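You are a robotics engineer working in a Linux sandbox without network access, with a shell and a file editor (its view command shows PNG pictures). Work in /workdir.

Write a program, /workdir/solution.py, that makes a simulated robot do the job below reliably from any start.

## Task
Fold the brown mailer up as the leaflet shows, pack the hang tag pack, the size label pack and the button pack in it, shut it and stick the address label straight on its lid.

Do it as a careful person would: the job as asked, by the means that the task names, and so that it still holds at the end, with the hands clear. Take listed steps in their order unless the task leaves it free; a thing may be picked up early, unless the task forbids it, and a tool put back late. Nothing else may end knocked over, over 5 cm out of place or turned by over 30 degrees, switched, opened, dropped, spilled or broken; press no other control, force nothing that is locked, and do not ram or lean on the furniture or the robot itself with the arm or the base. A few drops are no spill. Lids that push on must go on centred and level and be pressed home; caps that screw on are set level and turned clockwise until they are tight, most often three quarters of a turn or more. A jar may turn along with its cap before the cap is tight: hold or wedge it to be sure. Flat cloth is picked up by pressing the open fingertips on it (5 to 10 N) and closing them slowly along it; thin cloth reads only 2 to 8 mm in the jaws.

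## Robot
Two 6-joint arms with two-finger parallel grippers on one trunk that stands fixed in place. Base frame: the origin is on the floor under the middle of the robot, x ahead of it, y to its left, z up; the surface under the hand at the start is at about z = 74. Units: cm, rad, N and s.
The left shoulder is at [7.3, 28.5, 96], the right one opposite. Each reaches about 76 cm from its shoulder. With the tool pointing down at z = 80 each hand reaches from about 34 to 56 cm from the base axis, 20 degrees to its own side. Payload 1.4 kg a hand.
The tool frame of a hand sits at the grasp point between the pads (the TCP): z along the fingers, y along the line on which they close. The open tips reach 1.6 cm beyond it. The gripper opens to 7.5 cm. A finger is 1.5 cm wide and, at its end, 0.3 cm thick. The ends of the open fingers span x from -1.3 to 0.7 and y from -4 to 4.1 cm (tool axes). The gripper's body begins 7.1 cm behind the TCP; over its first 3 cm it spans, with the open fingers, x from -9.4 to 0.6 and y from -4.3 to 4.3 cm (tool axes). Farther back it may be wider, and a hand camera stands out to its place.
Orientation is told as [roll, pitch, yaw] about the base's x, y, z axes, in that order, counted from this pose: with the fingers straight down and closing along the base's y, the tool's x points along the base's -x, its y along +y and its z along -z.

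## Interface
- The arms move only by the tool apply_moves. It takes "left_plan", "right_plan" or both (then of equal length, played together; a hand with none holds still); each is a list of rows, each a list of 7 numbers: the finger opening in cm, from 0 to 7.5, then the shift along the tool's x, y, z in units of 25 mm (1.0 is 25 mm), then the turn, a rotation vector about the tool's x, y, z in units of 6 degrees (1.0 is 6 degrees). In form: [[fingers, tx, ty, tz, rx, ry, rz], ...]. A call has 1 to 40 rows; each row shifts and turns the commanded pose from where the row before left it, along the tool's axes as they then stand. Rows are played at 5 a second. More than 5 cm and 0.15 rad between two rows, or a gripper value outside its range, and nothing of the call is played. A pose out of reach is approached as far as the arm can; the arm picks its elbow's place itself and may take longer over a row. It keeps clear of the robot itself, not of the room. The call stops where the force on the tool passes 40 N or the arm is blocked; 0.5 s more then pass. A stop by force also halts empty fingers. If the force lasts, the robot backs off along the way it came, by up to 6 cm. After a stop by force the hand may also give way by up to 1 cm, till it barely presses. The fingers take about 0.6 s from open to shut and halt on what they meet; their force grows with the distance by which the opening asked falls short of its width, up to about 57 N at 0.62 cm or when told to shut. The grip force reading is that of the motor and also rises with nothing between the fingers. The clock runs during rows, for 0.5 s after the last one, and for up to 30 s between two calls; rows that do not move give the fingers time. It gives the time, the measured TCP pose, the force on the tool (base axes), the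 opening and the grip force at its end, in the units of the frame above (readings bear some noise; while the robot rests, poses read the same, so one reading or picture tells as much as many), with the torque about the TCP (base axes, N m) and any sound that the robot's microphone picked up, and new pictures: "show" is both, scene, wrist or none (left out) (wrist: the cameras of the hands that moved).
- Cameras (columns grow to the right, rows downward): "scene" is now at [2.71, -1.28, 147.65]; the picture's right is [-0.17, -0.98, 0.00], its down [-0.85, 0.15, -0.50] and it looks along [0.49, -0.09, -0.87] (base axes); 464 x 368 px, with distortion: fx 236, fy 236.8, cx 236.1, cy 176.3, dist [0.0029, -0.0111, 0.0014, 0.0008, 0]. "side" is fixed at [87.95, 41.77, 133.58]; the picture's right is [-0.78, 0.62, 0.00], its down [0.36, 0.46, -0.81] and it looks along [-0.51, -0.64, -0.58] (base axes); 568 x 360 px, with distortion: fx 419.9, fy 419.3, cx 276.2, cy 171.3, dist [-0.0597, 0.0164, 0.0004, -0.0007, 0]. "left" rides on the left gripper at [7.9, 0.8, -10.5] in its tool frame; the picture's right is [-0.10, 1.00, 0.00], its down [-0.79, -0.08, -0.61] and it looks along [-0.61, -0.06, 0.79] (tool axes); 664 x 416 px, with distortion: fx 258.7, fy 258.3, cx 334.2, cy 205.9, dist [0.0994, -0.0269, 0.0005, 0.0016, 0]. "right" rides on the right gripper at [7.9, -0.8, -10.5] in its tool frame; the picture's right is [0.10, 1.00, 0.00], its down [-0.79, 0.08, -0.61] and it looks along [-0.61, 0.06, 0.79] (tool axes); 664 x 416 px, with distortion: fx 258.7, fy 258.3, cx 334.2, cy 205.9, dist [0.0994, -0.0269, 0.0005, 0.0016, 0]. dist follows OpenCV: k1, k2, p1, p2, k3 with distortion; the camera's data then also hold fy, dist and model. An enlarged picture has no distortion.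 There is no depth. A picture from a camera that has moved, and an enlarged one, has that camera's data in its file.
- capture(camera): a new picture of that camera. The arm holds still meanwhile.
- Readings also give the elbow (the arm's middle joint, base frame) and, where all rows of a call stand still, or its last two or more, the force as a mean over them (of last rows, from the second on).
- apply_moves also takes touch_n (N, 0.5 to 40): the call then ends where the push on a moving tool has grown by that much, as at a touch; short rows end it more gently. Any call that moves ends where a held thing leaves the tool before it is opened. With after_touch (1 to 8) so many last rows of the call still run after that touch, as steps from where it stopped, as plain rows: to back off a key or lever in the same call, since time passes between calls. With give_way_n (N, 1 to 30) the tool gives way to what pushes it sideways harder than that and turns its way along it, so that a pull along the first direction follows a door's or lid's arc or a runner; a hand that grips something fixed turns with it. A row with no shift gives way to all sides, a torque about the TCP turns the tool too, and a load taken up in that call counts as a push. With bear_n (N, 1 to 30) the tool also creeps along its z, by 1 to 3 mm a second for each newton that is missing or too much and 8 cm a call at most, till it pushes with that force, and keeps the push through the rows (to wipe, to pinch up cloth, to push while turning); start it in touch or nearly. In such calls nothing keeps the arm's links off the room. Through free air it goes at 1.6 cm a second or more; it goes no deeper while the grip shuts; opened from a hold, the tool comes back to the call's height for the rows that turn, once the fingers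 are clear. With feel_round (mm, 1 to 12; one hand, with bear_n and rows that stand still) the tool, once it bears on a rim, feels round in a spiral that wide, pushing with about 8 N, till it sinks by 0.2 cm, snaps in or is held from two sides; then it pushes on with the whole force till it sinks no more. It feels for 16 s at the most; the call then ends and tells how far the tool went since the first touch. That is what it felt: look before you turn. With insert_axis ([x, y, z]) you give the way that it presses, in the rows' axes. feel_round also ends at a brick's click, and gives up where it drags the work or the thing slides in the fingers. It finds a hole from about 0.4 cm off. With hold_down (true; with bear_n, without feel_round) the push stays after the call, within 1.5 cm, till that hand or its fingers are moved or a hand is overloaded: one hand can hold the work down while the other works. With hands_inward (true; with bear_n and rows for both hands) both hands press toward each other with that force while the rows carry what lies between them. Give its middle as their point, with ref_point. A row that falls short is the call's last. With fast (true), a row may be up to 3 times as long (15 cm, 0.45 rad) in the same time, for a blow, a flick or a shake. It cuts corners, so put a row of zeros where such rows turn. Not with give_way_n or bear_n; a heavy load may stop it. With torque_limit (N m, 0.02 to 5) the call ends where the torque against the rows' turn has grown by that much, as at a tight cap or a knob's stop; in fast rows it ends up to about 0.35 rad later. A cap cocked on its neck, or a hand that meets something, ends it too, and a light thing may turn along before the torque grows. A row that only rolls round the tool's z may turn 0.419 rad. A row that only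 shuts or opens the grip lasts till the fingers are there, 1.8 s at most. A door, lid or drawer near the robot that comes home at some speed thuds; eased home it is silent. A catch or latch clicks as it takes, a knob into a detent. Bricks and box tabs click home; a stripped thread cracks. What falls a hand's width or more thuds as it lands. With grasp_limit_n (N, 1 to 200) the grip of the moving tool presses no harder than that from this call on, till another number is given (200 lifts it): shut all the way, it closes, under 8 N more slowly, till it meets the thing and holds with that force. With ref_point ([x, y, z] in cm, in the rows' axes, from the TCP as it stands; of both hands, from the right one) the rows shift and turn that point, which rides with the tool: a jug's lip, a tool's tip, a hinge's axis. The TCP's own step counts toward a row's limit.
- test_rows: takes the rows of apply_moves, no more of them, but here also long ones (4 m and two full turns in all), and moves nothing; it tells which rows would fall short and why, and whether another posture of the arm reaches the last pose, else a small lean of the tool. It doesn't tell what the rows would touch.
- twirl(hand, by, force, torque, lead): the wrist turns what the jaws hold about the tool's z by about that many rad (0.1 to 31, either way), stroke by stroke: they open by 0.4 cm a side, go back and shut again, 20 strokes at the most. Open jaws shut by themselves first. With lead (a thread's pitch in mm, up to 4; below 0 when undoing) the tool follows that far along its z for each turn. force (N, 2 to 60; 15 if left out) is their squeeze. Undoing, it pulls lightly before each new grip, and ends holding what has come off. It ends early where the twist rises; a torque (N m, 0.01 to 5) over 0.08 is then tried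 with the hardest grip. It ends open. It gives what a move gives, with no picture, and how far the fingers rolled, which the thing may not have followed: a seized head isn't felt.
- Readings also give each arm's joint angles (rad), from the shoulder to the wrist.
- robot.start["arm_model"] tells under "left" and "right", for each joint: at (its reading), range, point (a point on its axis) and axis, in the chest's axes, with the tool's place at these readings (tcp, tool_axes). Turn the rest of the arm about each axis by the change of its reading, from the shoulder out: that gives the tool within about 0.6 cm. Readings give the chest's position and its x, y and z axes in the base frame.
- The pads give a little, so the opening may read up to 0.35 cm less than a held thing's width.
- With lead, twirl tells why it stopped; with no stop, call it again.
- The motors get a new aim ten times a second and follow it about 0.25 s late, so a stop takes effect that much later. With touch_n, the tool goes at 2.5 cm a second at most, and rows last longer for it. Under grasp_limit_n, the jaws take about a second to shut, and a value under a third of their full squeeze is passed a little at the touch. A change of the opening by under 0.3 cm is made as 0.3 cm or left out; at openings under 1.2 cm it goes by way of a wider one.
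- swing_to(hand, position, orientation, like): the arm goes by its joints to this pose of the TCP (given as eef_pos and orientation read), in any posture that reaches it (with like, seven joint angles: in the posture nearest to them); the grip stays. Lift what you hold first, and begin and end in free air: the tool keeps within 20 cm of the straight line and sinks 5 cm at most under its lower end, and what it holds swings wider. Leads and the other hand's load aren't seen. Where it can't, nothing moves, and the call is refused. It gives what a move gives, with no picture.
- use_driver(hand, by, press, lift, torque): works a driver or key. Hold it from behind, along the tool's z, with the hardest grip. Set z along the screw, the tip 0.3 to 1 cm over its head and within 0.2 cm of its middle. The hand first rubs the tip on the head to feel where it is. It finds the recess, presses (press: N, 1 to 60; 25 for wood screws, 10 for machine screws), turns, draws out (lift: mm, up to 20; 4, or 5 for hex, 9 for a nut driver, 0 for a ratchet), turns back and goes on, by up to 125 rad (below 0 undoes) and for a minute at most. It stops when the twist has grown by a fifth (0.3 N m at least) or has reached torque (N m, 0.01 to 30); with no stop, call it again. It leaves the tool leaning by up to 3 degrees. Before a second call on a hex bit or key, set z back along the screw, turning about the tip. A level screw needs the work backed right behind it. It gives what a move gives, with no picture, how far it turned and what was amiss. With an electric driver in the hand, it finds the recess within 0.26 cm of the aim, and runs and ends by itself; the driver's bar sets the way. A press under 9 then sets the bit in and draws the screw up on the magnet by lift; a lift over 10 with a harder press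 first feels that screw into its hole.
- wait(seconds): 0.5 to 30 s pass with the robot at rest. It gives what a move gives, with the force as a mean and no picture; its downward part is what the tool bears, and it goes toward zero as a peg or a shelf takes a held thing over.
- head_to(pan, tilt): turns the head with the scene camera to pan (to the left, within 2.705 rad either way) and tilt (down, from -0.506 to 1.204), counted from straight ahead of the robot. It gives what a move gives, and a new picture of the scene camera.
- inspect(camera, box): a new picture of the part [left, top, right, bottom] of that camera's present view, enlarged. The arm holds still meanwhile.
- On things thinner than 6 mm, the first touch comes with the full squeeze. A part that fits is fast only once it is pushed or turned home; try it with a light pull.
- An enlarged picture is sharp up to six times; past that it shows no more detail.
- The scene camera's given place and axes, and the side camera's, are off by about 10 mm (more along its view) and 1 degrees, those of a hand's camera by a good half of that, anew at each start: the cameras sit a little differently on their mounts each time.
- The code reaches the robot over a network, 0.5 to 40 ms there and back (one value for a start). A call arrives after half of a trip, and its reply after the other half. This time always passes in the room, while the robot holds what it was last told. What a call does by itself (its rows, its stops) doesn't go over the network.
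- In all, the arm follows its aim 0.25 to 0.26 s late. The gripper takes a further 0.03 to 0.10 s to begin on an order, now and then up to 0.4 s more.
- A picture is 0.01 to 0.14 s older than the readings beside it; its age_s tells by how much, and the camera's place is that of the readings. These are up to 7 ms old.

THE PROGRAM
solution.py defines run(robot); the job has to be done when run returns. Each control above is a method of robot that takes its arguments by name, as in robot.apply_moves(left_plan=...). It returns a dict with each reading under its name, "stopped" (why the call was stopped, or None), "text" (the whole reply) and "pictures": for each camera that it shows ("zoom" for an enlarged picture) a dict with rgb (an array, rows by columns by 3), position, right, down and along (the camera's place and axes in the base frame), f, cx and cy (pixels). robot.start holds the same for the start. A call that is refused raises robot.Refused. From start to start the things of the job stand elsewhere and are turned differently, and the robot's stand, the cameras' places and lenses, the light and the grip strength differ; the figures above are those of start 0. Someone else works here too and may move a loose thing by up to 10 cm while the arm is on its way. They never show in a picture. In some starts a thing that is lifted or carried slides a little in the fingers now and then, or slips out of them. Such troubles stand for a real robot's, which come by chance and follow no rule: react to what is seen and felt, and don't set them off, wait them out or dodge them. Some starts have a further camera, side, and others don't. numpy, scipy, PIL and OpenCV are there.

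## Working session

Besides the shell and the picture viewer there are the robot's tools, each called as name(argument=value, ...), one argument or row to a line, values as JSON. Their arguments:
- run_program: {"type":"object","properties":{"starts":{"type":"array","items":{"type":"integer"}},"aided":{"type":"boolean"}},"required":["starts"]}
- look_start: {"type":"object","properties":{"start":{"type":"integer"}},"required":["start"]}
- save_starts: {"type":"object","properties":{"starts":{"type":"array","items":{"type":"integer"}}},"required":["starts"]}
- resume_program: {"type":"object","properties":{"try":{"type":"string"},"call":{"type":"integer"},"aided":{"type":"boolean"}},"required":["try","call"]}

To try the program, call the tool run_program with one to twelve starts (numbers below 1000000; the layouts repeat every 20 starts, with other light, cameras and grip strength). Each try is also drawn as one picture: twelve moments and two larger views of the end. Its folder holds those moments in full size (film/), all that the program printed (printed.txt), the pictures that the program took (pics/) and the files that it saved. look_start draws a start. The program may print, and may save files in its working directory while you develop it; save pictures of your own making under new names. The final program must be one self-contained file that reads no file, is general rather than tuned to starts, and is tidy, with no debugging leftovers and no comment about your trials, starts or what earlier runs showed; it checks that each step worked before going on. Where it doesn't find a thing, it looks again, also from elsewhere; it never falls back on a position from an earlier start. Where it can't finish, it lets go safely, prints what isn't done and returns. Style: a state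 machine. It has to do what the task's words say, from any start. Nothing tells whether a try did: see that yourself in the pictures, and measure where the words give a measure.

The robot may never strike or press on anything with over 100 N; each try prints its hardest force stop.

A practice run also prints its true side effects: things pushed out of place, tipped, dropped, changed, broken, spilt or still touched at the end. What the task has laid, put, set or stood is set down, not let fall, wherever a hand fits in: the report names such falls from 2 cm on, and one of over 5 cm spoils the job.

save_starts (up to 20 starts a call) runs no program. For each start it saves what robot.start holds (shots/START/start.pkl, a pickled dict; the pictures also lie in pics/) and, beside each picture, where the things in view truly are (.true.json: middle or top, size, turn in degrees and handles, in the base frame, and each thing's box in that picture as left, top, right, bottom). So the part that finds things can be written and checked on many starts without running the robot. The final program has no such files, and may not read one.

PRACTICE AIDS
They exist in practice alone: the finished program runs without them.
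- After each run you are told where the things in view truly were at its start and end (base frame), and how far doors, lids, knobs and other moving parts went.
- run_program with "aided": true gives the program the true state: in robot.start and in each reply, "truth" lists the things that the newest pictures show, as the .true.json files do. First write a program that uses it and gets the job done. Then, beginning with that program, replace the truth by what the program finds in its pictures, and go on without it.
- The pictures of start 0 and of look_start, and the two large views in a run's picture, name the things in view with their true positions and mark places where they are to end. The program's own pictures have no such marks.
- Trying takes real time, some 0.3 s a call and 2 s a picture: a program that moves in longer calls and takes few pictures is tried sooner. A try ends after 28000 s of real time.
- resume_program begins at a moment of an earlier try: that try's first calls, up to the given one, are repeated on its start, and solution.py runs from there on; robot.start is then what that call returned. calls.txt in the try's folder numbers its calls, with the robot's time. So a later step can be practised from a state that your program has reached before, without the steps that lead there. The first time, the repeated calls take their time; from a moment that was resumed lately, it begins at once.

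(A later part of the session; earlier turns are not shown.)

resume_program(
  try="022_start9",
  call=48,
  aided=true,
)

```text
start 9: the program ran to its end; ended at 197 s after 69 calls; force stops 0; side effects: parcel is still touched; picture: runs/023_start9/film.png
truly, at the start (base frame, cm): brown mailer middle [39.2, 0.7, 74.1], turned -84.0 degrees; hang tag pack middle [48.7, -31.8, 74.8], turned 155.0 degrees; brown mailer inside top [39.6, 0.7, 74.3], turned -84.0 degrees; size label pack middle [55.3, -17.5, 74.8], turned -117.0 degrees; button pack middle [30.2, -20.9, 74.8], turned -93.0 degrees; address label middle [50.1, 25.4, 81.5], turned -56.0 degrees; brown mailer left front ear middle [29.4, 10.7, 74.1], turned to -0.0 degrees (shut 90.0, open 0.0); brown mailer left outer wall middle [37.9, 12.6, 74.1], turned to -0.0 degrees (shut 90.0, open 0.0); brown mailer left wall top middle [37.5, 16.1, 74.1], turned to 0.0 degrees (shut 90.0, open 0.0); brown mailer right inner wall middle [41.2, -18.1, 74.1], turned to 0.0 degrees (shut 90.0, open 0.0); brown mailer front wall middle [30.4, -0.2, 74.1], turned to 0.0 degrees (shut 90.0, open 0.0); brown mailer left inner wall middle [37.1, 19.5, 74.1], turned to 0.0 degrees (shut 90.0, open 0.0); brown mailer right front ear middle [31.7, -11.2, 74.1], turned to -0.0 degrees (shut 90.0, open 0.0); brown mailer right wall top middle [40.8, -14.7, 74.1], turned to 0.0 degrees (shut 90.0, open 0.0); brown mailer right outer wall middle [40.4, -11.2, 74.1], turned to -0.0 degrees (shut 90.0, open 0.0); brown mailer left back ear middle [46.6, 12.5, 74.1], turned to 0.0 degrees (shut 90.0, open 0.0)
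truly, at the end (base frame, cm): brown mailer middle [39.8, 0.1, 74.1], turned -83.0 degrees; hang tag pack middle [48.7, -31.8, 74.8], turned 155.0 degrees; brown mailer inside top [40.2, 0.1, 74.3], turned -83.0 degrees; size label pack middle [55.3, -17.5, 74.8], turned -117.0 degrees; button pack middle [30.2, -20.9, 74.8], turned -93.0 degrees; address label middle [50.1, 25.4, 81.5], turned -56.0 degrees; brown mailer right front ear middle [32.6, -11.9, 74.2], turned to -0.0 degrees (shut 90.0, open 0.0); brown mailer back wall middle [48.6, 1.1, 74.1], turned to 0.0 degrees (shut 90.0, open 0.0); brown mailer front wall middle [31.1, -1.0, 74.2], turned to 0.3 degrees (shut 90.0, open 0.0); brown mailer left outer wall middle [38.3, 12.0, 74.2], turned to 0.0 degrees (shut 90.0, open 0.0); brown mailer left back ear middle [47.1, 12.0, 74.2], turned to 0.0 degrees (shut 90.0, open 0.0); brown mailer left wall top middle [37.9, 15.4, 74.2], turned to -0.0 degrees (shut 90.0, open 0.0); brown mailer left front ear middle [29.9, 9.9, 74.2], turned to -0.0 degrees (shut 90.0, open 0.0); brown mailer right outer wall middle [41.3, -11.9, 74.1], turned to 0.0 degrees (shut 90.0, open 0.0); brown mailer right wall top middle [41.7, -15.3, 74.2], turned to -0.0 degrees (shut 90.0, open 0.0); brown mailer left inner wall middle [37.5, 18.8, 74.2], turned to -0.0 degrees (shut 90.0, open 0.0)
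truly, parts that move: brown mailer left front ear turns from 90 (shut) to 0 (open) degrees: -0 at the start, -0 to -0 on the way, -0 at the end; brown mailer left outer wall turns from 90 (shut) to 0 (open) degrees: -0 at the start, -0 to -0 on the way, 0 at the end; brown mailer left wall top turns from 90 (shut) to 0 (open) degrees: 0 at the start, 0 to 0 on the way, -0 at the end; brown mailer right inner wall turns from 90 (shut) to 0 (open) degrees: 0 at the start, 0 to 0 on the way, -0 at the end; brown mailer front wall turns from 90 (shut) to 0 (open) degrees: 0 at the start, 0 to 0.5 on the way, 0.3 at the end; brown mailer left inner wall turns from 90 (shut) to 0 (open) degrees: 0 at the start, 0 to 0 on the way, -0 at the end; brown mailer right front ear turns from 90 (shut) to 0 (open) degrees: -0 at the start, -0 to -0 on the way, -0 at the end; brown mailer right wall top turns from 90 (shut) to 0 (open) degrees: 0 at the start, 0 to 0 on the way, -0 at the end
hold l tip [2.35 2.45 0.22] e [ 0.35 -0.55  1.92] er 2 F [-5.  4. 12.] g 4.0
>>  ([39.5, 0.3, 74.1], 6.0, 0) 
>> 5 0 5 0.7 [-12.48   0.18][-11.63   0.15][-11.34   1.16] ([39.5, 0.3, 74.1], 6.0, 0) 
>> 10 0 3 0.5 [-12.61   0.2 ][-11.63   0.21][-11.44   1.34] ([39.6, 0.3, 74.1], 6.0, 0) 
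>> 10 0 3 0.9 [-12.58   0.22][-11.6   0.2][-11.13   1.17] ([39.6, 0.2, 74.1], 7.0, 0) 
>> 20 0 3 0.5 [-12.57   0.3 ][-11.66   0.3 ][-11.29   1.39] ([39.6, 0.2, 74.1], 7.0, 0) 
>> 20 0 3 0.9 [-12.53   0.29][-11.59   0.29][-10.99   1.15] ([39.7, 0.2, 74.1], 7.0, 0) 
>> 17 0 0 0.5 [-12.47   0.34][-11.76   0.34][-11.34   1.31] ([39.7, 0.1, 74.1], 7.0, 0) 
>> 17 0 0 0.9 [-12.54   0.32][-12.41   0.29][-11.12   1.11] ([39.7, 0.1, 74.1], 7.0, 0) 
>> 25 0 0 0.7 [-12.54   0.4 ][-12.45   0.4 ][-11.35   1.14] ([39.7, 0.1, 74.1], 7.0, 0) 
>> 12 5 3 0.7 [-12.55   0.24][-11.81   0.21][-11.32   1.11] ([39.8, 0.1, 74.1], 7.0, 0) 
>> 12 -5 3 0.7 [-12.62   0.22][-11.8    0.23][-11.27   1.16] ([39.8, 0.1, 74.1], 7.0, 0) 
>> 30 0 3 0.7 [-12.61   0.38][-12.46   0.38][-11.31   1.11] ([39.8, 0.1, 74.1], 7.0, 0)
```

```bash
cd /workdir && for r in runs/00[6-9]* runs/01[0-2]*; do echo "== $r"; sed -n '/^def run/,$p' $r/solution.py | head -14 | cut -c1-220; grep -v '^$' $r/printed.txt | head -12 | cut -c1-200; done 2>/dev/null | tail -120
```

```text
    b.go(right=b.P((0,-21.2,.25),RR),step=.3)
    b.go(right=b.P((0,-20.9,2),RR),step=.3); b.st('up','right');b.look(cams=['scene'])
    RR=rpy(50,0,0)
    b.go(right=b.P((0,-20,4),RR),step=.3); b.st('up','right');b.look(cams=['scene'])
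    b.go(right=b.P((0,-18,3),RR),step=.3); b.st('up','right');b.look(cams=['scene'])
    b.zoom('right',b.P((0,-18,3),RR)[0],8)
    for a in(45,70,90,110):
        t=np.radians(a); b.go(right=b.P((0,-8.83-5*np.cos(t)-.5*np.sin(t),5*np.sin(t)-.5*np.cos(t)),rpy(75,0,0),0),step=1); b.st(a,'right'); b.look()
        b.go(right=b.P((0,-20,4),rpy(75,0,0),0),step=1); b.look('rel')
up r tip [ -0.01 -21.22   1.81] e [-0.01 -0.3  -0.18] er 1 F [ 1. -0.  0.] g 0.0  
>>  ([31.3, -1.1, 74.1], -4.0, 0)  | ? rfe rbe lid tk lw rw
up r tip [  0.   -19.99   4.15] e [-0.    0.01  0.16] er 0 F [-3.  2.  2.] g 0.0  
>>  ([31.3, -1.1, 74.1], -4.0, 0)  | ? rfe rbe lid tk lw rw
up r tip [  0.14 -18.12   3.06] e [ 0.14 -0.11  0.07] er 0 F [ 0. -0.  1.] g 0.0  
>>  ([31.3, -1.1, 74.1], -4.0, 0)  | ? rfe li lid tk lw rw
45 r tip [  0.12 -12.74   3.27] e [ 0.12 -0.02  0.09] er 0 F [ 0. -0.  1.] g 0.0  
>>  ([31.3, -1.1, 74.1], -4.0, 0)  | ? lfe li lid tk lw rw
>> rel ([31.3, -1.1, 74.1], -4.0, 0)  | ? rbe li lid tk lw rw
70 r tip [ -0.01 -11.18   4.44] e [-0.01 -0.17 -0.09] er 0 F [ 1. -0. -0.] g 0.0  
>>  ([31.3, -1.1, 74.1], -4.0, 0)  | ? lfe li lid tk lw rw
>> rel ([31.3, -1.1, 74.1], -4.0, 0)  | ? rbe li lid tk lw rw
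== runs/009_start15
def run(robot):
    b=Dev(robot); b.look('start',quiet=True)
    RL=rpy(-30,0,-45); RR=rpy(30,0,0)
    b.go(left=b.P((0,5,6),RL,0),right=b.P((0,-22.6,3),RR,0))
    b.to('left',(0,5,-1),step=1)
    for k in range(3):
        c=b.pry('right',(0,-21.9,0),(0,1,0),RR)
        b.to('right',c+(0,.3,1.8),step=.3); b.st('up','right');b.look(cams=['scene'])
        if b.T['right outer wall']['now']>2: break
    else: return
    RR=rpy(50,0,0)
    b.go(right=b.P((0,-20,4),RR),step=.3); b.st('up','right');b.look(cams=['scene'])
    b.go(right=b.P((0,-18,3),RR),step=.3); b.st('up','right');b.look(cams=['scene'])
    for a in(45,70,90,110):
z0 0.12: (-0.64,0.05|0.04,-0.00) (-0.57,0.07|0.17,-0.00) (-0.52,0.07|0.32,0.00) (-0.41,0.05|0.41,0.02) (-0.35,0.05|0.55,0.04)
up r tip [ -0.09 -21.49   1.79] e [-0.09 -0.08 -0.22] er 0 F [ 0. -0. -1.] g 0.0  
>>  ([31.3, -1.1, 74.1], -4.0, 0)  | ? rfe rbe lid tk lw rw
z0 0.13: (-0.69,0.06|0.09,0.02) (-0.44,0.05|0.04,0.04) (-0.33,0.05|0.13,0.06) (-0.08,0.06|0.08,0.07) (-0.05,0.07|0.25,0.07) (-0.03,0.07|0.43,0.08) (-0.01,0.05|0.61,0.10)
up r tip [ -0.09 -21.15   1.89] e [-0.09 -0.14 -0.19] er 1 F [-0. -1. -2.] g 0.0  
>>  ([31.3, -1.1, 74.1], -4.0, 0)  | ? rfe rbe lid tk lw rw
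z0 0.11: (-0.58,0.09|-0.02,-0.02) (-0.46,0.06|0.06,-0.01) (-0.42,0.05|0.22,0.01) (-0.39,0.05|0.39,0.04) (-0.02,0.07|0.22,0.03) (-0.01,0.05|0.41,0.05) (0.02,0.07|0.58,0.05)
up r tip [ -0.08 -21.09   1.82] e [-0.07 -0.07 -0.2 ] er 1 F [ 1. -1. -1.] g 0.0  
>>  ([31.3, -1.1, 74.1], -4.0, 0)  | ? rfe rbe lid tk lw rw
== runs/010_start15
def run(robot):
    b=Dev(robot); b.look('start',quiet=True)
    RL=rpy(-30,0,-45); RR=rpy(30,0,0)
    b.go(left=b.P((0,5,6),RL,0),right=b.P((0,-22.6,3),RR,0))
    b.to('left',(0,5,-1.5),step=1)
    for lean,g in((0,3),(12,3),(25,3),(40,3),(55,3),(17,0)):
        b.off['right']=A(0,-g/2 if g else .22,1.6); RR=rpy(lean,0,0)
        c=b.pry('right',(0,-21.9,0),(0,1,0),RR,g,lead=.65)
        b.zoom('right',b.P((0,-22,-1.5),RR)[0],2)
        b.to('right',c+(0,.1,.7),step=.3); b.look(lean,cams=['scene'])
        b.to('right',c+(0,.3,1.5),step=.3); b.look(lean,cams=['scene'])
        b.zoom('right',b.P((0,-22,0),RR)[0],2)
        b.to('right',c+(0,-2,1.5)); b.to('right',c+(0,-2,4)); b.to('right',(0,-21,4),rpy(0,0,0),0);  b.to('right',(0,-21,0));  b.to('right',(0,-21,2))
z0 0.22: .24) (1.49,0.10|0.31,-0.27) (1.52,0.08|0.48,-0.28)
>> 0 ([31.3, -1.1, 74.1], -4.0, 0)  |? 
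>> 0 ([31.3, -1.1, 74.1], -4.0, 0)  |? 
z0 -0.02 .06) (0.29,0.08|0.51,-0.07) (0.32,0.10|0.68,-0.10)
>> 12 ([31.3, -1.1, 74.1], -4.0, 0) ro=2 |? 
>> 12 ([31.3, -1.1, 74.1], -4.0, 0) ro=3 rt=2 ri=1 |? 
z0 0.11: 0.04) (0.25,0.04|0.55,-0.01) (0.27,0.05|0.73,0.01)
>> 25 ([31.3, -1.1, 74.1], -4.0, 0) ro=1 |? 
>> 25 ([31.3, -1.1, 74.1], -4.0, 0)  |? 
z0 0.20: .04) (0.14,0.06|0.46,-0.03) (0.14,0.06|0.66,-0.02)
>> 40 ([31.3, -1.1, 74.1], -4.0, 0)  |? 
>> 40 ([31.3, -1.1, 74.1], -4.0, 0)  |? 
== runs/011_start15
def run(robot):
    b=Dev(robot); b.look('start',quiet=True)
    RL=rpy(-30,0,-45); RR=rpy(15,0,0)
    b.go(left=b.P((0,5,6),RL,0),right=b.P((0,-22.6,3),RR,0))
    b.to('left',(0,5,-1.5),step=1); b.off['right']=A(0,.22,1.6)
    for k in range(3):
        c=b.pry('right',(0,-21.9,0),(0,1,0),RR,lead=.65)
        b.to('right',c+(0,.3,1.8),step=.3); b.look(cams=['scene'])
        if b.T['right outer wall']['now']>2: break
    else: return
    b.to('right',c+(0,1,3.5),rpy(25,0,0),step=.3); b.look(cams=['scene'])
    b.to('right',c+(0,2.2,5.5),rpy(35,0,0),step=.3); b.st('up','right');b.look(cams=['scene'])
    b.to('right',(0,-23,5),step=1); b.look('rel',cams=['scene'])
    b.to('right',(0,-23,1),rpy(60,0,0),step=1);b.to('right',(0,-19,1),step=1); b.look('under',cams=['scene'])
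z0 0.08: ,0.10) (0.28,0.05|0.52,0.12) (0.29,0.07|0.71,0.12)
>>  ([31.3, -1.1, 74.1], -4.0, 0) rt=1 ri=1 |? 
z0 0.06: .08) (0.30,0.06|0.50,-0.07) (0.32,0.07|0.68,-0.06)
>>  ([31.3, -1.1, 74.1], -4.0, 0) ro=5 rt=2 ri=2 |? 
>>  ([31.3, -1.1, 74.1], -4.0, 0) ro=7 rt=7 ri=6 |? 
up r tip [ -0.16 -19.98   4.97] e [-0.16 -1.2  -0.53] er 4 F [ 0. -4.  0.] g 0.0  
>>  ([31.3, -1.1, 74.1], -4.0, 0) ro=4 rt=24 ri=15 |? 
>> rel ([31.3, -1.1, 74.1], -4.0, 0) rt=6 |? 
>> under ([31.4, -1.0, 74.2], -4.0, 0) rt=3 ri=-1 |? 
>> 45 ([31.4, -0.9, 74.2], -4.0, 0) rt=5 ri=-1 |? 
>> rel ([31.4, -0.9, 74.2], -4.0, 0) rt=5 ri=-1 |? 
>> 70 ([31.4, -0.9, 74.2], -4.0, 0) rt=5 ri=-1 |? 
== runs/012_start12
def run(robot):
    b=Dev(robot); b.look('start',quiet=True)
    RL=lean(-90,35,170); RR=lean(0,15,-90); v=-5
    b.go(left=b.P((1,6,6),RL,0),right=b.P((-13,v,5),RR,0))
    b.to('left',(1,6,-1.5),step=1); b.off['right']=A(0,-.22,1.6); b.st('hold','left')
    def arc(a,r,n=0):
        c,s=cs(a); return A(-5.67-r*c-n*s,v,.15+r*s-n*c)
    for k in range(3):
        c=b.pry('right',(-11.85,v,0),(1,0,0),RR,lead=.65); r=-c[0]-5.67
        b.go(right=[b.P(arc(a,r),RR,0,b.off['right']) for a in range(3,20,3)]); b.look(cams=['scene'])
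        if b.T['front wall']['now']>5: break
    else: return
    b.go(right=[b.P(arc(a,r),RR,0,b.off['right']) for a in range(21,52,3)]); b.st('50','right'); b.look(cams=['scene'])
    b.to('right',arc(50,8)); b.look('rel',cams=['scene'])
hold l tip [ 1.23  5.9  -0.02] e [ 0.23 -0.08  1.47] er 1 F [-3.  2.  5.] g 0.0  
z0 0.11: 0.02) (1.36,0.08|0.44,0.01) (1.50,0.10|0.50,-0.03)
>>  ([44.3, 1.8, 74.1], 0.0, 0)  |? 
z0 0.06: 0.06) (0.67,-0.00|0.73,0.14) (0.84,0.05|0.76,0.15)
>>  ([44.7, 1.7, 74.1], 3.0, 0)  |? 
z0 0.06: .02) (0.78,0.06|0.62,-0.01) (0.94,0.10|0.66,-0.04)
>>  ([45.2, 1.6, 74.1], 6.0, 0)  |? 
```

```bash
cd /workdir && ls && wc -l p1_core.py p2_see.py p3_job.py dev.py x1.py
```

```text
Z.pkl
__pycache__
b.sh
chk.py
design.py
dev.py
e1.py
e2.py
e3.py
e4.py
e5.py
e6.py
gen.py
geom.py
kin.py
lib.py
mk.sh
mon.py
outl.pkl
p1_core.py
p2_see.py
p3_job.py
pics
poses.py
runs
shots
sil.py
solution.py
start0
t.py
tab.py
v
v0.py
v1.py
x.py
x1.py
x2.py
  258 p1_core.py
  227 p2_see.py
   97 p3_job.py
   43 dev.py
   18 x1.py
  643 total
```

```bash
cd /workdir && cat p1_core.py p3_job.py dev.py b.sh
```

```text
"""Fold a roll-end mailer, put three packs in it, shut it and stick the address label on its lid.

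Lengths are in cm and angles in degrees, except for joint angles and rotation vectors (rad).
The mailer's own frame has its origin on the table under the middle of the base, u towards the
back wall, v to the left and z up.
"""
import cv2
import numpy as np
from scipy.spatial.transform import Rotation

TABLE = 74.0
SIDE = {"left": 1, "right": -1}
OTHER = {"left": "right", "right": "left"}
TIP = np.array([0.0, 0.0, 1.6])          # middle of the fingers' ends, in the tool frame
UP = np.array([0.0, 0.0, 1.0])


class Trouble(Exception):
    """A step did not work."""


# ---------------------------------------------------------------- geometry

def vec(*x):
    return np.array(x, float)


def unit(v):
    return np.asarray(v, float) / np.linalg.norm(v)


def rot(w):
    return cv2.Rodrigues(np.asarray(w, float))[0]


def rotvec(R):
    return Rotation.from_matrix(R).as_rotvec()


def cos_sin(deg):
    return np.cos(np.radians(deg)), np.sin(np.radians(deg))


def wrap(deg, period=360.0):
    return (deg + period / 2) % period - period / 2


def yawed(deg):
    return rot(vec(0, 0, np.radians(deg)))


def ahead(deg):
    """Leans a downward tool so that its tip leads towards +x."""
    return rot(vec(0, -np.radians(deg), 0))


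def leftward(deg):
    """Leans a downward tool so that its tip leads towards +y."""
    return rot(vec(np.radians(deg), 0, 0))


def down(camera):
    """The tool pointing down, with its camera side facing this compass direction."""
    return yawed(camera) @ np.diag([1.0, -1.0, -1.0])


def slopes(f, x, step):
    """A function's value and its derivatives, by central differences."""
    return f(x), np.stack([(f(x + d) - f(x - d)) / (2 * d.sum()) for d in np.diag(step)], 1)


def robust_fit(linearised, start, spread, scales, noise=0.4):
    """Gauss-Newton with a shrinking outlier scale and a Gaussian prior round the start."""
    x = np.array(start, float)
    prior = np.diag(1 / np.asarray(spread, float) ** 2)
    for scale in scales:
        e, J = linearised(x)
        w = 1 / (1 + (e / scale) ** 2) ** 2 / max(noise, 2 * scale) ** 2
        x -= np.linalg.solve(J.T @ (J * w[:, None]) + prior, J.T @ (w * e) + prior @ (x - start))
    return x


def through_pose(residual, pose_of, x):
    """Linearises a residual that depends on x only by way of a camera pose."""
    p, R = pose_of(x)
    e, by_pose = slopes(lambda d: residual(p + d[:3], rot(d[3:]) @ R), np.zeros(6), [0.06] * 3 + [0.002] * 3)
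    moved = [pose_of(x + d) for d in np.eye(len(x)) * 1e-4]
    return e, by_pose @ np.array([np.r_[p1 - p, (R1 @ R.T)[[2, 0, 1], [1, 2, 0]]] for p1, R1 in moved]).T / 1e-4


# ---------------------------------------------------------------- arms

class Arm:
    """One arm's kinematics, with the errors between its motors' readings and its true pose.

    errors: six joint offsets, sag of elbow and wrist, scale of two wrist joints, a shift and a tilt
    of the whole arm, and the shift and turn of the hand camera on its mount.
    """
    JOINTS = [0, 1, 3, 4, 5, 6]
    SPREAD = np.r_[np.radians([1.5, 1.0, 1.0, 3.5, 3.5, 3.5, 0.12, 0.25, 0.5, 0.4]), [3.0] * 3, np.radians([1.0] * 2),
                   [0.5] * 3, np.radians([1.2] * 3)]
    USUAL = np.r_[np.radians([0, 0, 0, 0, 0, 0, 0.45, -0.25]), np.zeros(13)]

    def __init__(self, model, chest):
        self.zero = vec(*model["at"])[self.JOINTS]
        self.limits = np.array(model["range"], float)[self.JOINTS]
        self.points = np.array(model["point"], float)[self.JOINTS] + chest
        self.axes = np.array([unit(model["axis"][j]) for j in self.JOINTS])
        self.tcp = vec(*model["tcp"]) + chest
        self.tool = Rotation.from_matrix(np.array(model["tool_axes"]).T).as_matrix()
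        self.errors = np.zeros(len(self.SPREAD))

    def chain(self, q):
        """Tool place and axes, and each joint's point and axis, for an arm without errors."""
        R, t, points, axes = np.eye(3), np.zeros(3), [], []
        for point, axis, angle in zip(self.points, self.axes, q - self.zero):
            points.append(R @ point + t)
            axes.append(R @ axis)
            R = R @ rot(axis * angle)
            t = points[-1] - R @ point
        return R @ self.tcp + t, R @ self.tool, np.array(points), np.array(axes)

    def bend(self, q, errors):
        """What the true joint angles have over the motors' ones."""
        p, R, points, axes = self.chain(q)
        masses = np.array([(points[2] + points[3]) / 2, points[3], points[4], p + R @ vec(-4, 0, -11)])
        load = [np.cross(masses[j - 2:] - points[j], -UP) @ axes[j] @ vec(0.1, 0.04, 0.04, 0.08)[j - 2:] for j in (2, 3)]
        wrist = errors[7] * load[1] + errors[8] * (q[3] - 0.6)
        return errors[:6] + vec(0, 0, errors[6] * load[0], wrist, errors[9] * (q[4] - 1.57), 0)

    def true_chain(self, q, errors):
        p, R, points, axes = self.chain(q + self.bend(q, errors) if errors.any() else q)
        tilt = rot(np.r_[errors[13:15], 0])
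        shift = errors[10:13] + self.points[0] - tilt @ self.points[0]
        return tilt @ p + shift, tilt @ R, points @ tilt.T + shift, axes @ tilt.T

    def true_pose(self, q, errors=None):
        return self.true_chain(q, self.errors if errors is None else errors)[:2]

    def solve(self, p, R, seed, errors=None):
        """Motor angles that put the true tool at a pose, and by how far they miss it (cm)."""
        best = None
        for q in (seed, vec(*seed[:3], 0.5, 1.57, 1.2), vec(*seed[:3], 0.5, 1.57, -1.2)):
            for _ in range(40):
                here, turned, points, axes = self.true_chain(q, self.errors if errors is None else errors)
                miss = np.r_[p - here, 20 * rotvec(R @ turned.T)]
                if np.linalg.norm(miss) < 0.005:
                    return q, 0.0
                J = np.r_[np.cross(axes, here - points).T, 20 * axes.T]
                dq = np.linalg.solve(J.T @ J + np.eye(6), J.T @ miss)
                q = np.clip(q + dq / max(1, np.abs(dq).max() / 0.4), *self.limits.T)
            if best is None or np.linalg.norm(miss) < best[1] - 0.1:
                best = q, np.linalg.norm(miss)
        return best


class Hands:
    """Moves both tools through true poses. A stop on the way is (place, axes, opening)."""

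    def __init__(self, robot):
        self.robot, self.last = robot, robot.start
        self.arm = {h: Arm(robot.start["arm_model"][h], vec(*robot.start["chest position"])) for h in SIDE}
        self.opening = {h: min(7.5, self.last[h + "_grip_width"]) for h in SIDE}
        self.aim, self.sent = {}, {}
        for h in SIDE:
            self.resync(h)

    def resync(self, h):
        self.aim[h], self.sent[h] = self.joints(h), self.reading(h)

    def joints(self, h):
        """The motors' angles, taken from the pose reading, which has less noise than theirs."""
        arm, read = self.arm[h], vec(*self.last[h + "_joint angles"])[Arm.JOINTS]
        q, miss = arm.solve(*self.reading(h), read, 0 * arm.errors)
        return q if miss < 0.05 else read

    def reading(self, h):
        turn = Rotation.from_euler("xyz", self.last[h + "_orientation"]).as_matrix()
        return vec(*self.last[h + "_eef_pos"]), turn @ down(180)

    def pose(self, h):
        return self.arm[h].true_pose(self.joints(h))

    def goal(self, h):
        return self.arm[h].true_pose(self.aim[h])

    def width(self, h):
        return self.last[h + "_grip_width"]

    def reaches(self, h, p, R, margin=0.05):
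        q, miss = self.arm[h].solve(p, R, self.aim[h])
        return miss < 0.05 and np.abs(self.arm[h].limits - q[:, None]).min() > margin

    def move(self, step=2.0, turn=7.0, show="none", options=None, **ways):
        """Straight lines from stop to stop; both hands' lists are played side by side."""
        ways = {h: way if isinstance(way, list) else [way] for h, way in ways.items()}
        tracks = {h: [(self.aim[h], self.opening[h])] for h in ways}
        for stops in zip(*ways.values()):
            legs, count = {}, 1
            for h, (p, R, g) in zip(ways, stops):
                p0, R0 = self.arm[h].true_pose(tracks[h][-1][0])
                legs[h] = p0, R0, p - p0, rotvec(R0.T @ R), tracks[h][-1][1] if g is None else g
                need = max(np.linalg.norm(p - p0) / step, np.degrees(np.linalg.norm(legs[h][3])) / turn)
                count = max(count, int(np.ceil(need - 0.05)))
            for h, (p0, R0, shift, swing, g) in legs.items():
                for k in np.arange(1, count + 1) / count:
                    q, miss = self.arm[h].solve(p0 + k * shift, R0 @ rot(k * swing), tracks[h][-1][0])
                    if miss > 1.0:
                        raise Trouble(f"the {h} hand does not reach {np.round(p0 + k * shift, 1)}")
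                    tracks[h].append((q, g))
        return self.play(tracks, show, options)

    def swing(self, show="none", **stops):
        """Goes through free air by the joints, which suits large turns of the wrist."""
        tracks = {}
        for h, (p, R, g) in stops.items():
            q, miss = self.arm[h].solve(p, R, self.aim[h])
            if miss > 1.0:
                raise Trouble(f"the {h} hand does not reach {np.round(p, 1)}")
            g = self.opening[h] if g is None else g
            tracks[h] = [(self.aim[h], g), (q, g)]
        return self.play(tracks, show)

    def play(self, tracks, show="none", options=None):
        """Turns lists of (motor angles, opening) into rows and has them played."""
        rows = {h: [] for h in tracks}
        for i in range(1, len(next(iter(tracks.values())))):
            count = 1
            while True:
                legs = {h: self.leg(h, track[i - 1][0], *track[i], count) for h, track in tracks.items()}
                if all(np.linalg.norm(row[1:4]) < 1.7 and np.linalg.norm(row[4:]) < 1.4 for leg, _ in legs.values() for row in leg):
                    break
                count += 1
            for h, (leg, end) in legs.items():
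                rows[h] += leg
                self.sent[h], (self.aim[h], self.opening[h]) = end, tracks[h][i]
        count = len(next(iter(rows.values())))
        for i in range(0, count, 40):
            plans = {h + "_plan": rows[h][i:i + 40] for h in rows}
            self.last = self.robot.apply_moves(show=show if i + 40 >= count else "none", **plans, **(options or {}))
            if self.last["stopped"]:
                for h in rows:
                    self.resync(h)
                break
        return self.last

    def leg(self, h, q0, q1, g, count):
        rows, (p0, R0) = [], self.sent[h]
        for k in np.arange(1, count + 1) / count:
            p, R = self.arm[h].chain(q0 + k * (q1 - q0))[:2]
            rows.append(np.r_[g, R0.T @ (p - p0) / 2.5, np.degrees(rotvec(R0.T @ R)) / 6].tolist())
            p0, R0 = p, R
        return rows, (p0, R0)

    def rest(self, h, g=None, rows=2, show="none", options=None):
        """Stands still, to work the fingers or to let the arm settle."""
        return self.play({h: [(self.aim[h], self.opening[h] if g is None else g)] * (rows + 1)}, show, options)


# ---------------------------------------------------------------- the job

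# Looks at the flat blank that calibrate the left hand: tip u, v, z, lean ahead, lean leftward, camera side.
CALIBRATION_LOOKS = [
    (-4, -2, 14, 15, -45, 240), (0, 4, 16, -20, -45, 240), (-6, -3, 10, 0, 5, 220), (0, 4, 10, 35, 15, 220),
    (0, 9, 12, 5, -45, 150), (-4, 6, 13, 40, -20, 130), (-7, 6, 13, 15, 10, 90), (10, 7, 11, 35, -15, 70),
    (3, 9, 15, 35, -10, 60), (-1, 9, 13, 0, -30, 50)]


def tool(h, forward, inward, camera):
    """A tool attitude told for the left hand, mirrored for the right one; inward leans the tip towards the other hand."""
    s = SIDE[h]
    return ahead(forward) @ leftward(-s * inward) @ down(s * camera)


class Job:
    def __init__(self, robot):
        self.robot = robot
        self.hands = Hands(robot)
        self.white = {}                      # each camera's tint of the table
        self.head_errors = np.zeros(6)
        self.mount = {}
        self.centre, self.yaw = None, 0.0    # the mailer's frame
        self.folds = {name: 0.0 for name in PANELS}

    # ---- frames

    def world(self, point):
        return self.centre + np.asarray(point, float) @ yawed(self.yaw).T

    def local(self, point):
        return (point - self.centre) @ yawed(self.yaw)

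    def at(self, point, R, g=None, part=TIP):
        """The stop that puts a part of the tool at a point, all in the mailer's frame."""
        R = yawed(self.yaw) @ R
        return self.world(point) - R @ part, R, g

    def where(self, h, part=TIP):
        p, R = self.hands.pose(h)
        return self.local(p + R @ part)

    # ---- looking

    def head_view(self, picture):
        view = View(picture, self.white.get("scene"))
        self.white["scene"] = view.white
        view.p, view.R = head_pose(view, self.head_errors)
        return view

    def overview(self):
        self.hands.last = self.robot.head_to(pan=0.0, tilt=1.05)
        return self.head_view(self.hands.last["pictures"]["scene"])

    def close_up(self, overview, points, border=4):
        pixels = overview.pixels(np.asarray(points))
        low, high = pixels.min(0) - border, pixels.max(0) + border
        half = max((high - low) / overview.size).clip(1 / 6, 1) * overview.size / 2
        middle = np.clip((low + high) / 2, half, overview.size - half)
        box = [int(x) for x in np.r_[middle - half, middle + half]]
        return self.head_view(self.robot.inspect(camera="scene", box=box)["pictures"]["zoom"])

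    def park(self, *hs):
        """Takes hands up and out of the head camera's view of the mailer."""
        hs = hs or SIDE
        low = {h: self.hands.goal(h) for h in hs if self.hands.goal(h)[0][2] < TABLE + 14}
        if low:
            self.hands.move(step=3, **{h: (vec(p[0], p[1], TABLE + 15), R, None) for h, (p, R) in low.items()})
        self.hands.swing(**{h: (vec(28, 29 * SIDE[h], TABLE + 24), down(180), None) for h in hs})

    def find_blank(self, with_head=False):
        overview = self.overview()
        self.centre, self.yaw, share = search_blank(overview)
        if share < 0.5:
            raise Trouble("the flat mailer is not in view")
        corners = [(u, v, 0) for *_, outline in PANELS.values() for u, v in outline]
        view = self.close_up(overview, self.world(corners))
        self.centre, self.yaw, errors, share = fit_blank(view, self.centre, self.yaw, with_head)
        self.head_errors += errors
        return share

    def calibrate_hand(self, h):
        hands, shots = self.hands, []
        for u, v, z, forward, sideways, camera in CALIBRATION_LOOKS:
            R = tool(h, forward, -sideways, camera)
            hands.swing(**{h: (self.centre + vec(u, v * SIDE[h], z) - R @ TIP, R, 7.5)})
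            shots.append((hands.rest(h, show="wrist")["pictures"][h], hands.joints(h)))
        whites = np.array([View(picture).white for picture, _ in shots])
        self.white[h] = np.median(whites, 0)
        shots = [(View(picture, self.white[h]), q) for picture, q in shots]
        p, R = hands.reading(h)
        self.mount[h] = R.T @ (shots[-1][0].p - p), R.T @ shots[-1][0].R
        hands.arm[h].errors, share = fit_arm(hands.arm[h], shots, self.mount[h], hands.width(h), self.centre, self.yaw)
        self.park(h)
        return share

# ---------------------------------------------------------------- DEV ONLY
import pickle,base64,zlib
np.set_printoptions(precision=2,suppress=True,linewidth=200)
SHORT={'front wall':'F','back wall':'B','left front ear':'lfe','right front ear':'rfe','left back ear':'lbe','right back ear':'rbe','left outer wall':'lo','left wall top':'lt','left inner wall':'li','right outer wall':'ro','right wall top':'rt','right inner wall':'ri','lid':'lid','tuck flap':'tk','left lid wing':'lw','right lid wing':'rw'}
class Counting:
    def __init__(s,r): s._r=r; s.n=0; s.start=r.start; s.Refused=r.Refused
    def __getattr__(s,k):
        f=getattr(s._r,k)
        def g(**kw):
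            s.n+=1; r=f(**kw)
            if r.get('stopped'): print('   STOP',s.n,r['stopped'][:90])
            for l in r.get('text','').split('\n'):
                if 'sound' in l.lower() or 'heard' in l.lower(): print('   SOUND',s.n,l[:90])
            return r
        return g
class Dev(Job):
    def __init__(s,robot):
        ck=globals().get('CKPT'); robot=Counting(robot); s.T={}; s.now={}
        if not ck: Job.__init__(s,robot); s.name=None; return
        d=pickle.loads(zlib.decompress(base64.b64decode(ck))); s.__dict__.update(d['job']); s.robot=robot; robot.n=d['n']; s.name=d['name']
        s.hands=object.__new__(Hands); s.hands.__dict__.update(d['hands']); s.hands.robot=robot; s.hands.arm={}
        for h in SIDE: a=s.hands.arm[h]=object.__new__(Arm); a.__dict__.update(d['arm'][h])
    def ck(s,name):
        H={k:v for k,v in s.hands.__dict__.items() if k not in('robot','arm')}; H['last']={k:v for k,v in H['last'].items() if k not in('pictures','truth')}
        d=dict(job={k:v for k,v in s.__dict__.items() if k not in('robot','hands')},hands=H,arm={h:a.__dict__ for h,a in s.hands.arm.items()},n=s.robot.n,name=name)
        open(f'ck_{name}.txt','w').write(f"{s.robot.n} "+base64.b64encode(zlib.compress(pickle.dumps(d))).decode())
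    def tr(s,tag='',cams=('scene','side'),use=False):
        T={}
        for c in cams: T.update({t['name'].replace('brown mailer ',''):t for t in s.robot.capture(camera=c).get('truth',[])})
        s.T=T; s.now.update({v:T[k]['now'] for k,v in SHORT.items() if k in T}); t=T.get('brown mailer')
        print('>>',tag,(t['centre'],t['yaw']+90,t['tilt']) if t else '?',' '.join(f"{v}={T[k]['now']:.0f}" for k,v in SHORT.items() if k in T and abs(T[k]['now'])>0.6))
        if t and use:
            if not hasattr(s,'gauge'): s.gauge=s.centre-vec(*t['centre'][:2],74),s.yaw-t['yaw']-90
            s.centre=vec(*t['centre'][:2],74)+s.gauge[0]; s.yaw=t['yaw']+90+s.gauge[1]
    def st(s,tag,*hs,part=TIP):
        for h in hs or SIDE:
            p,R=s.hands.pose(h); c,Rc=s.hands.goal(h); B=yawed(s.yaw)
            print(tag,h[0],'tip',s.where(h,part),'e',(p+R@part-c-Rc@part)@B,'er %.0f'%np.degrees(np.linalg.norm(rotvec(R@Rc.T))),'F',(vec(*s.hands.last[h+'_contact_force'])@B).round(0),'g',s.hands.width(h))
    def zoom(s,cam='side',p=(0,0,5),rad=14):
        v=View(s.robot.capture(camera=cam)['pictures'][cam],vec(0,0)); P=s.world(p); x,y=v.pixels(P); r=v.focal[0]*rad/np.linalg.norm(P-v.p); rx=r*v.size[0]/v.size[1]
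        s.robot.inspect(camera=cam,box=[int(max(0,x-rx)),int(max(0,y-r)),int(min(v.size[0],x+rx)),int(min(v.size[1],y+r))])
    def go(s,h,*a,step=2,options=None,**k): return s.hands.move(step=step,options=options,**{h:s.at(*a,**k)})
    def way(s,h,pts,R,g=None,part=TIP,**k): return s.hands.move(**k,**{h:[s.at(p,R,g,part) for p in pts]})
#!/bin/bash
# b.sh exp.py [RUN ckname]
cd /workdir; cat p1_core.py p2_see.py p3_job.py dev.py $1 > solution.py
if [ -n "$2" ]; then d=$(ls -d runs/$2* | tail -1); read n c < <(cat $d/ck_$3.txt; echo); echo "CKPT='$c'" >> solution.py; echo "try $(basename $d) call $n"; fi
python3 -m py_compile solution.py
```

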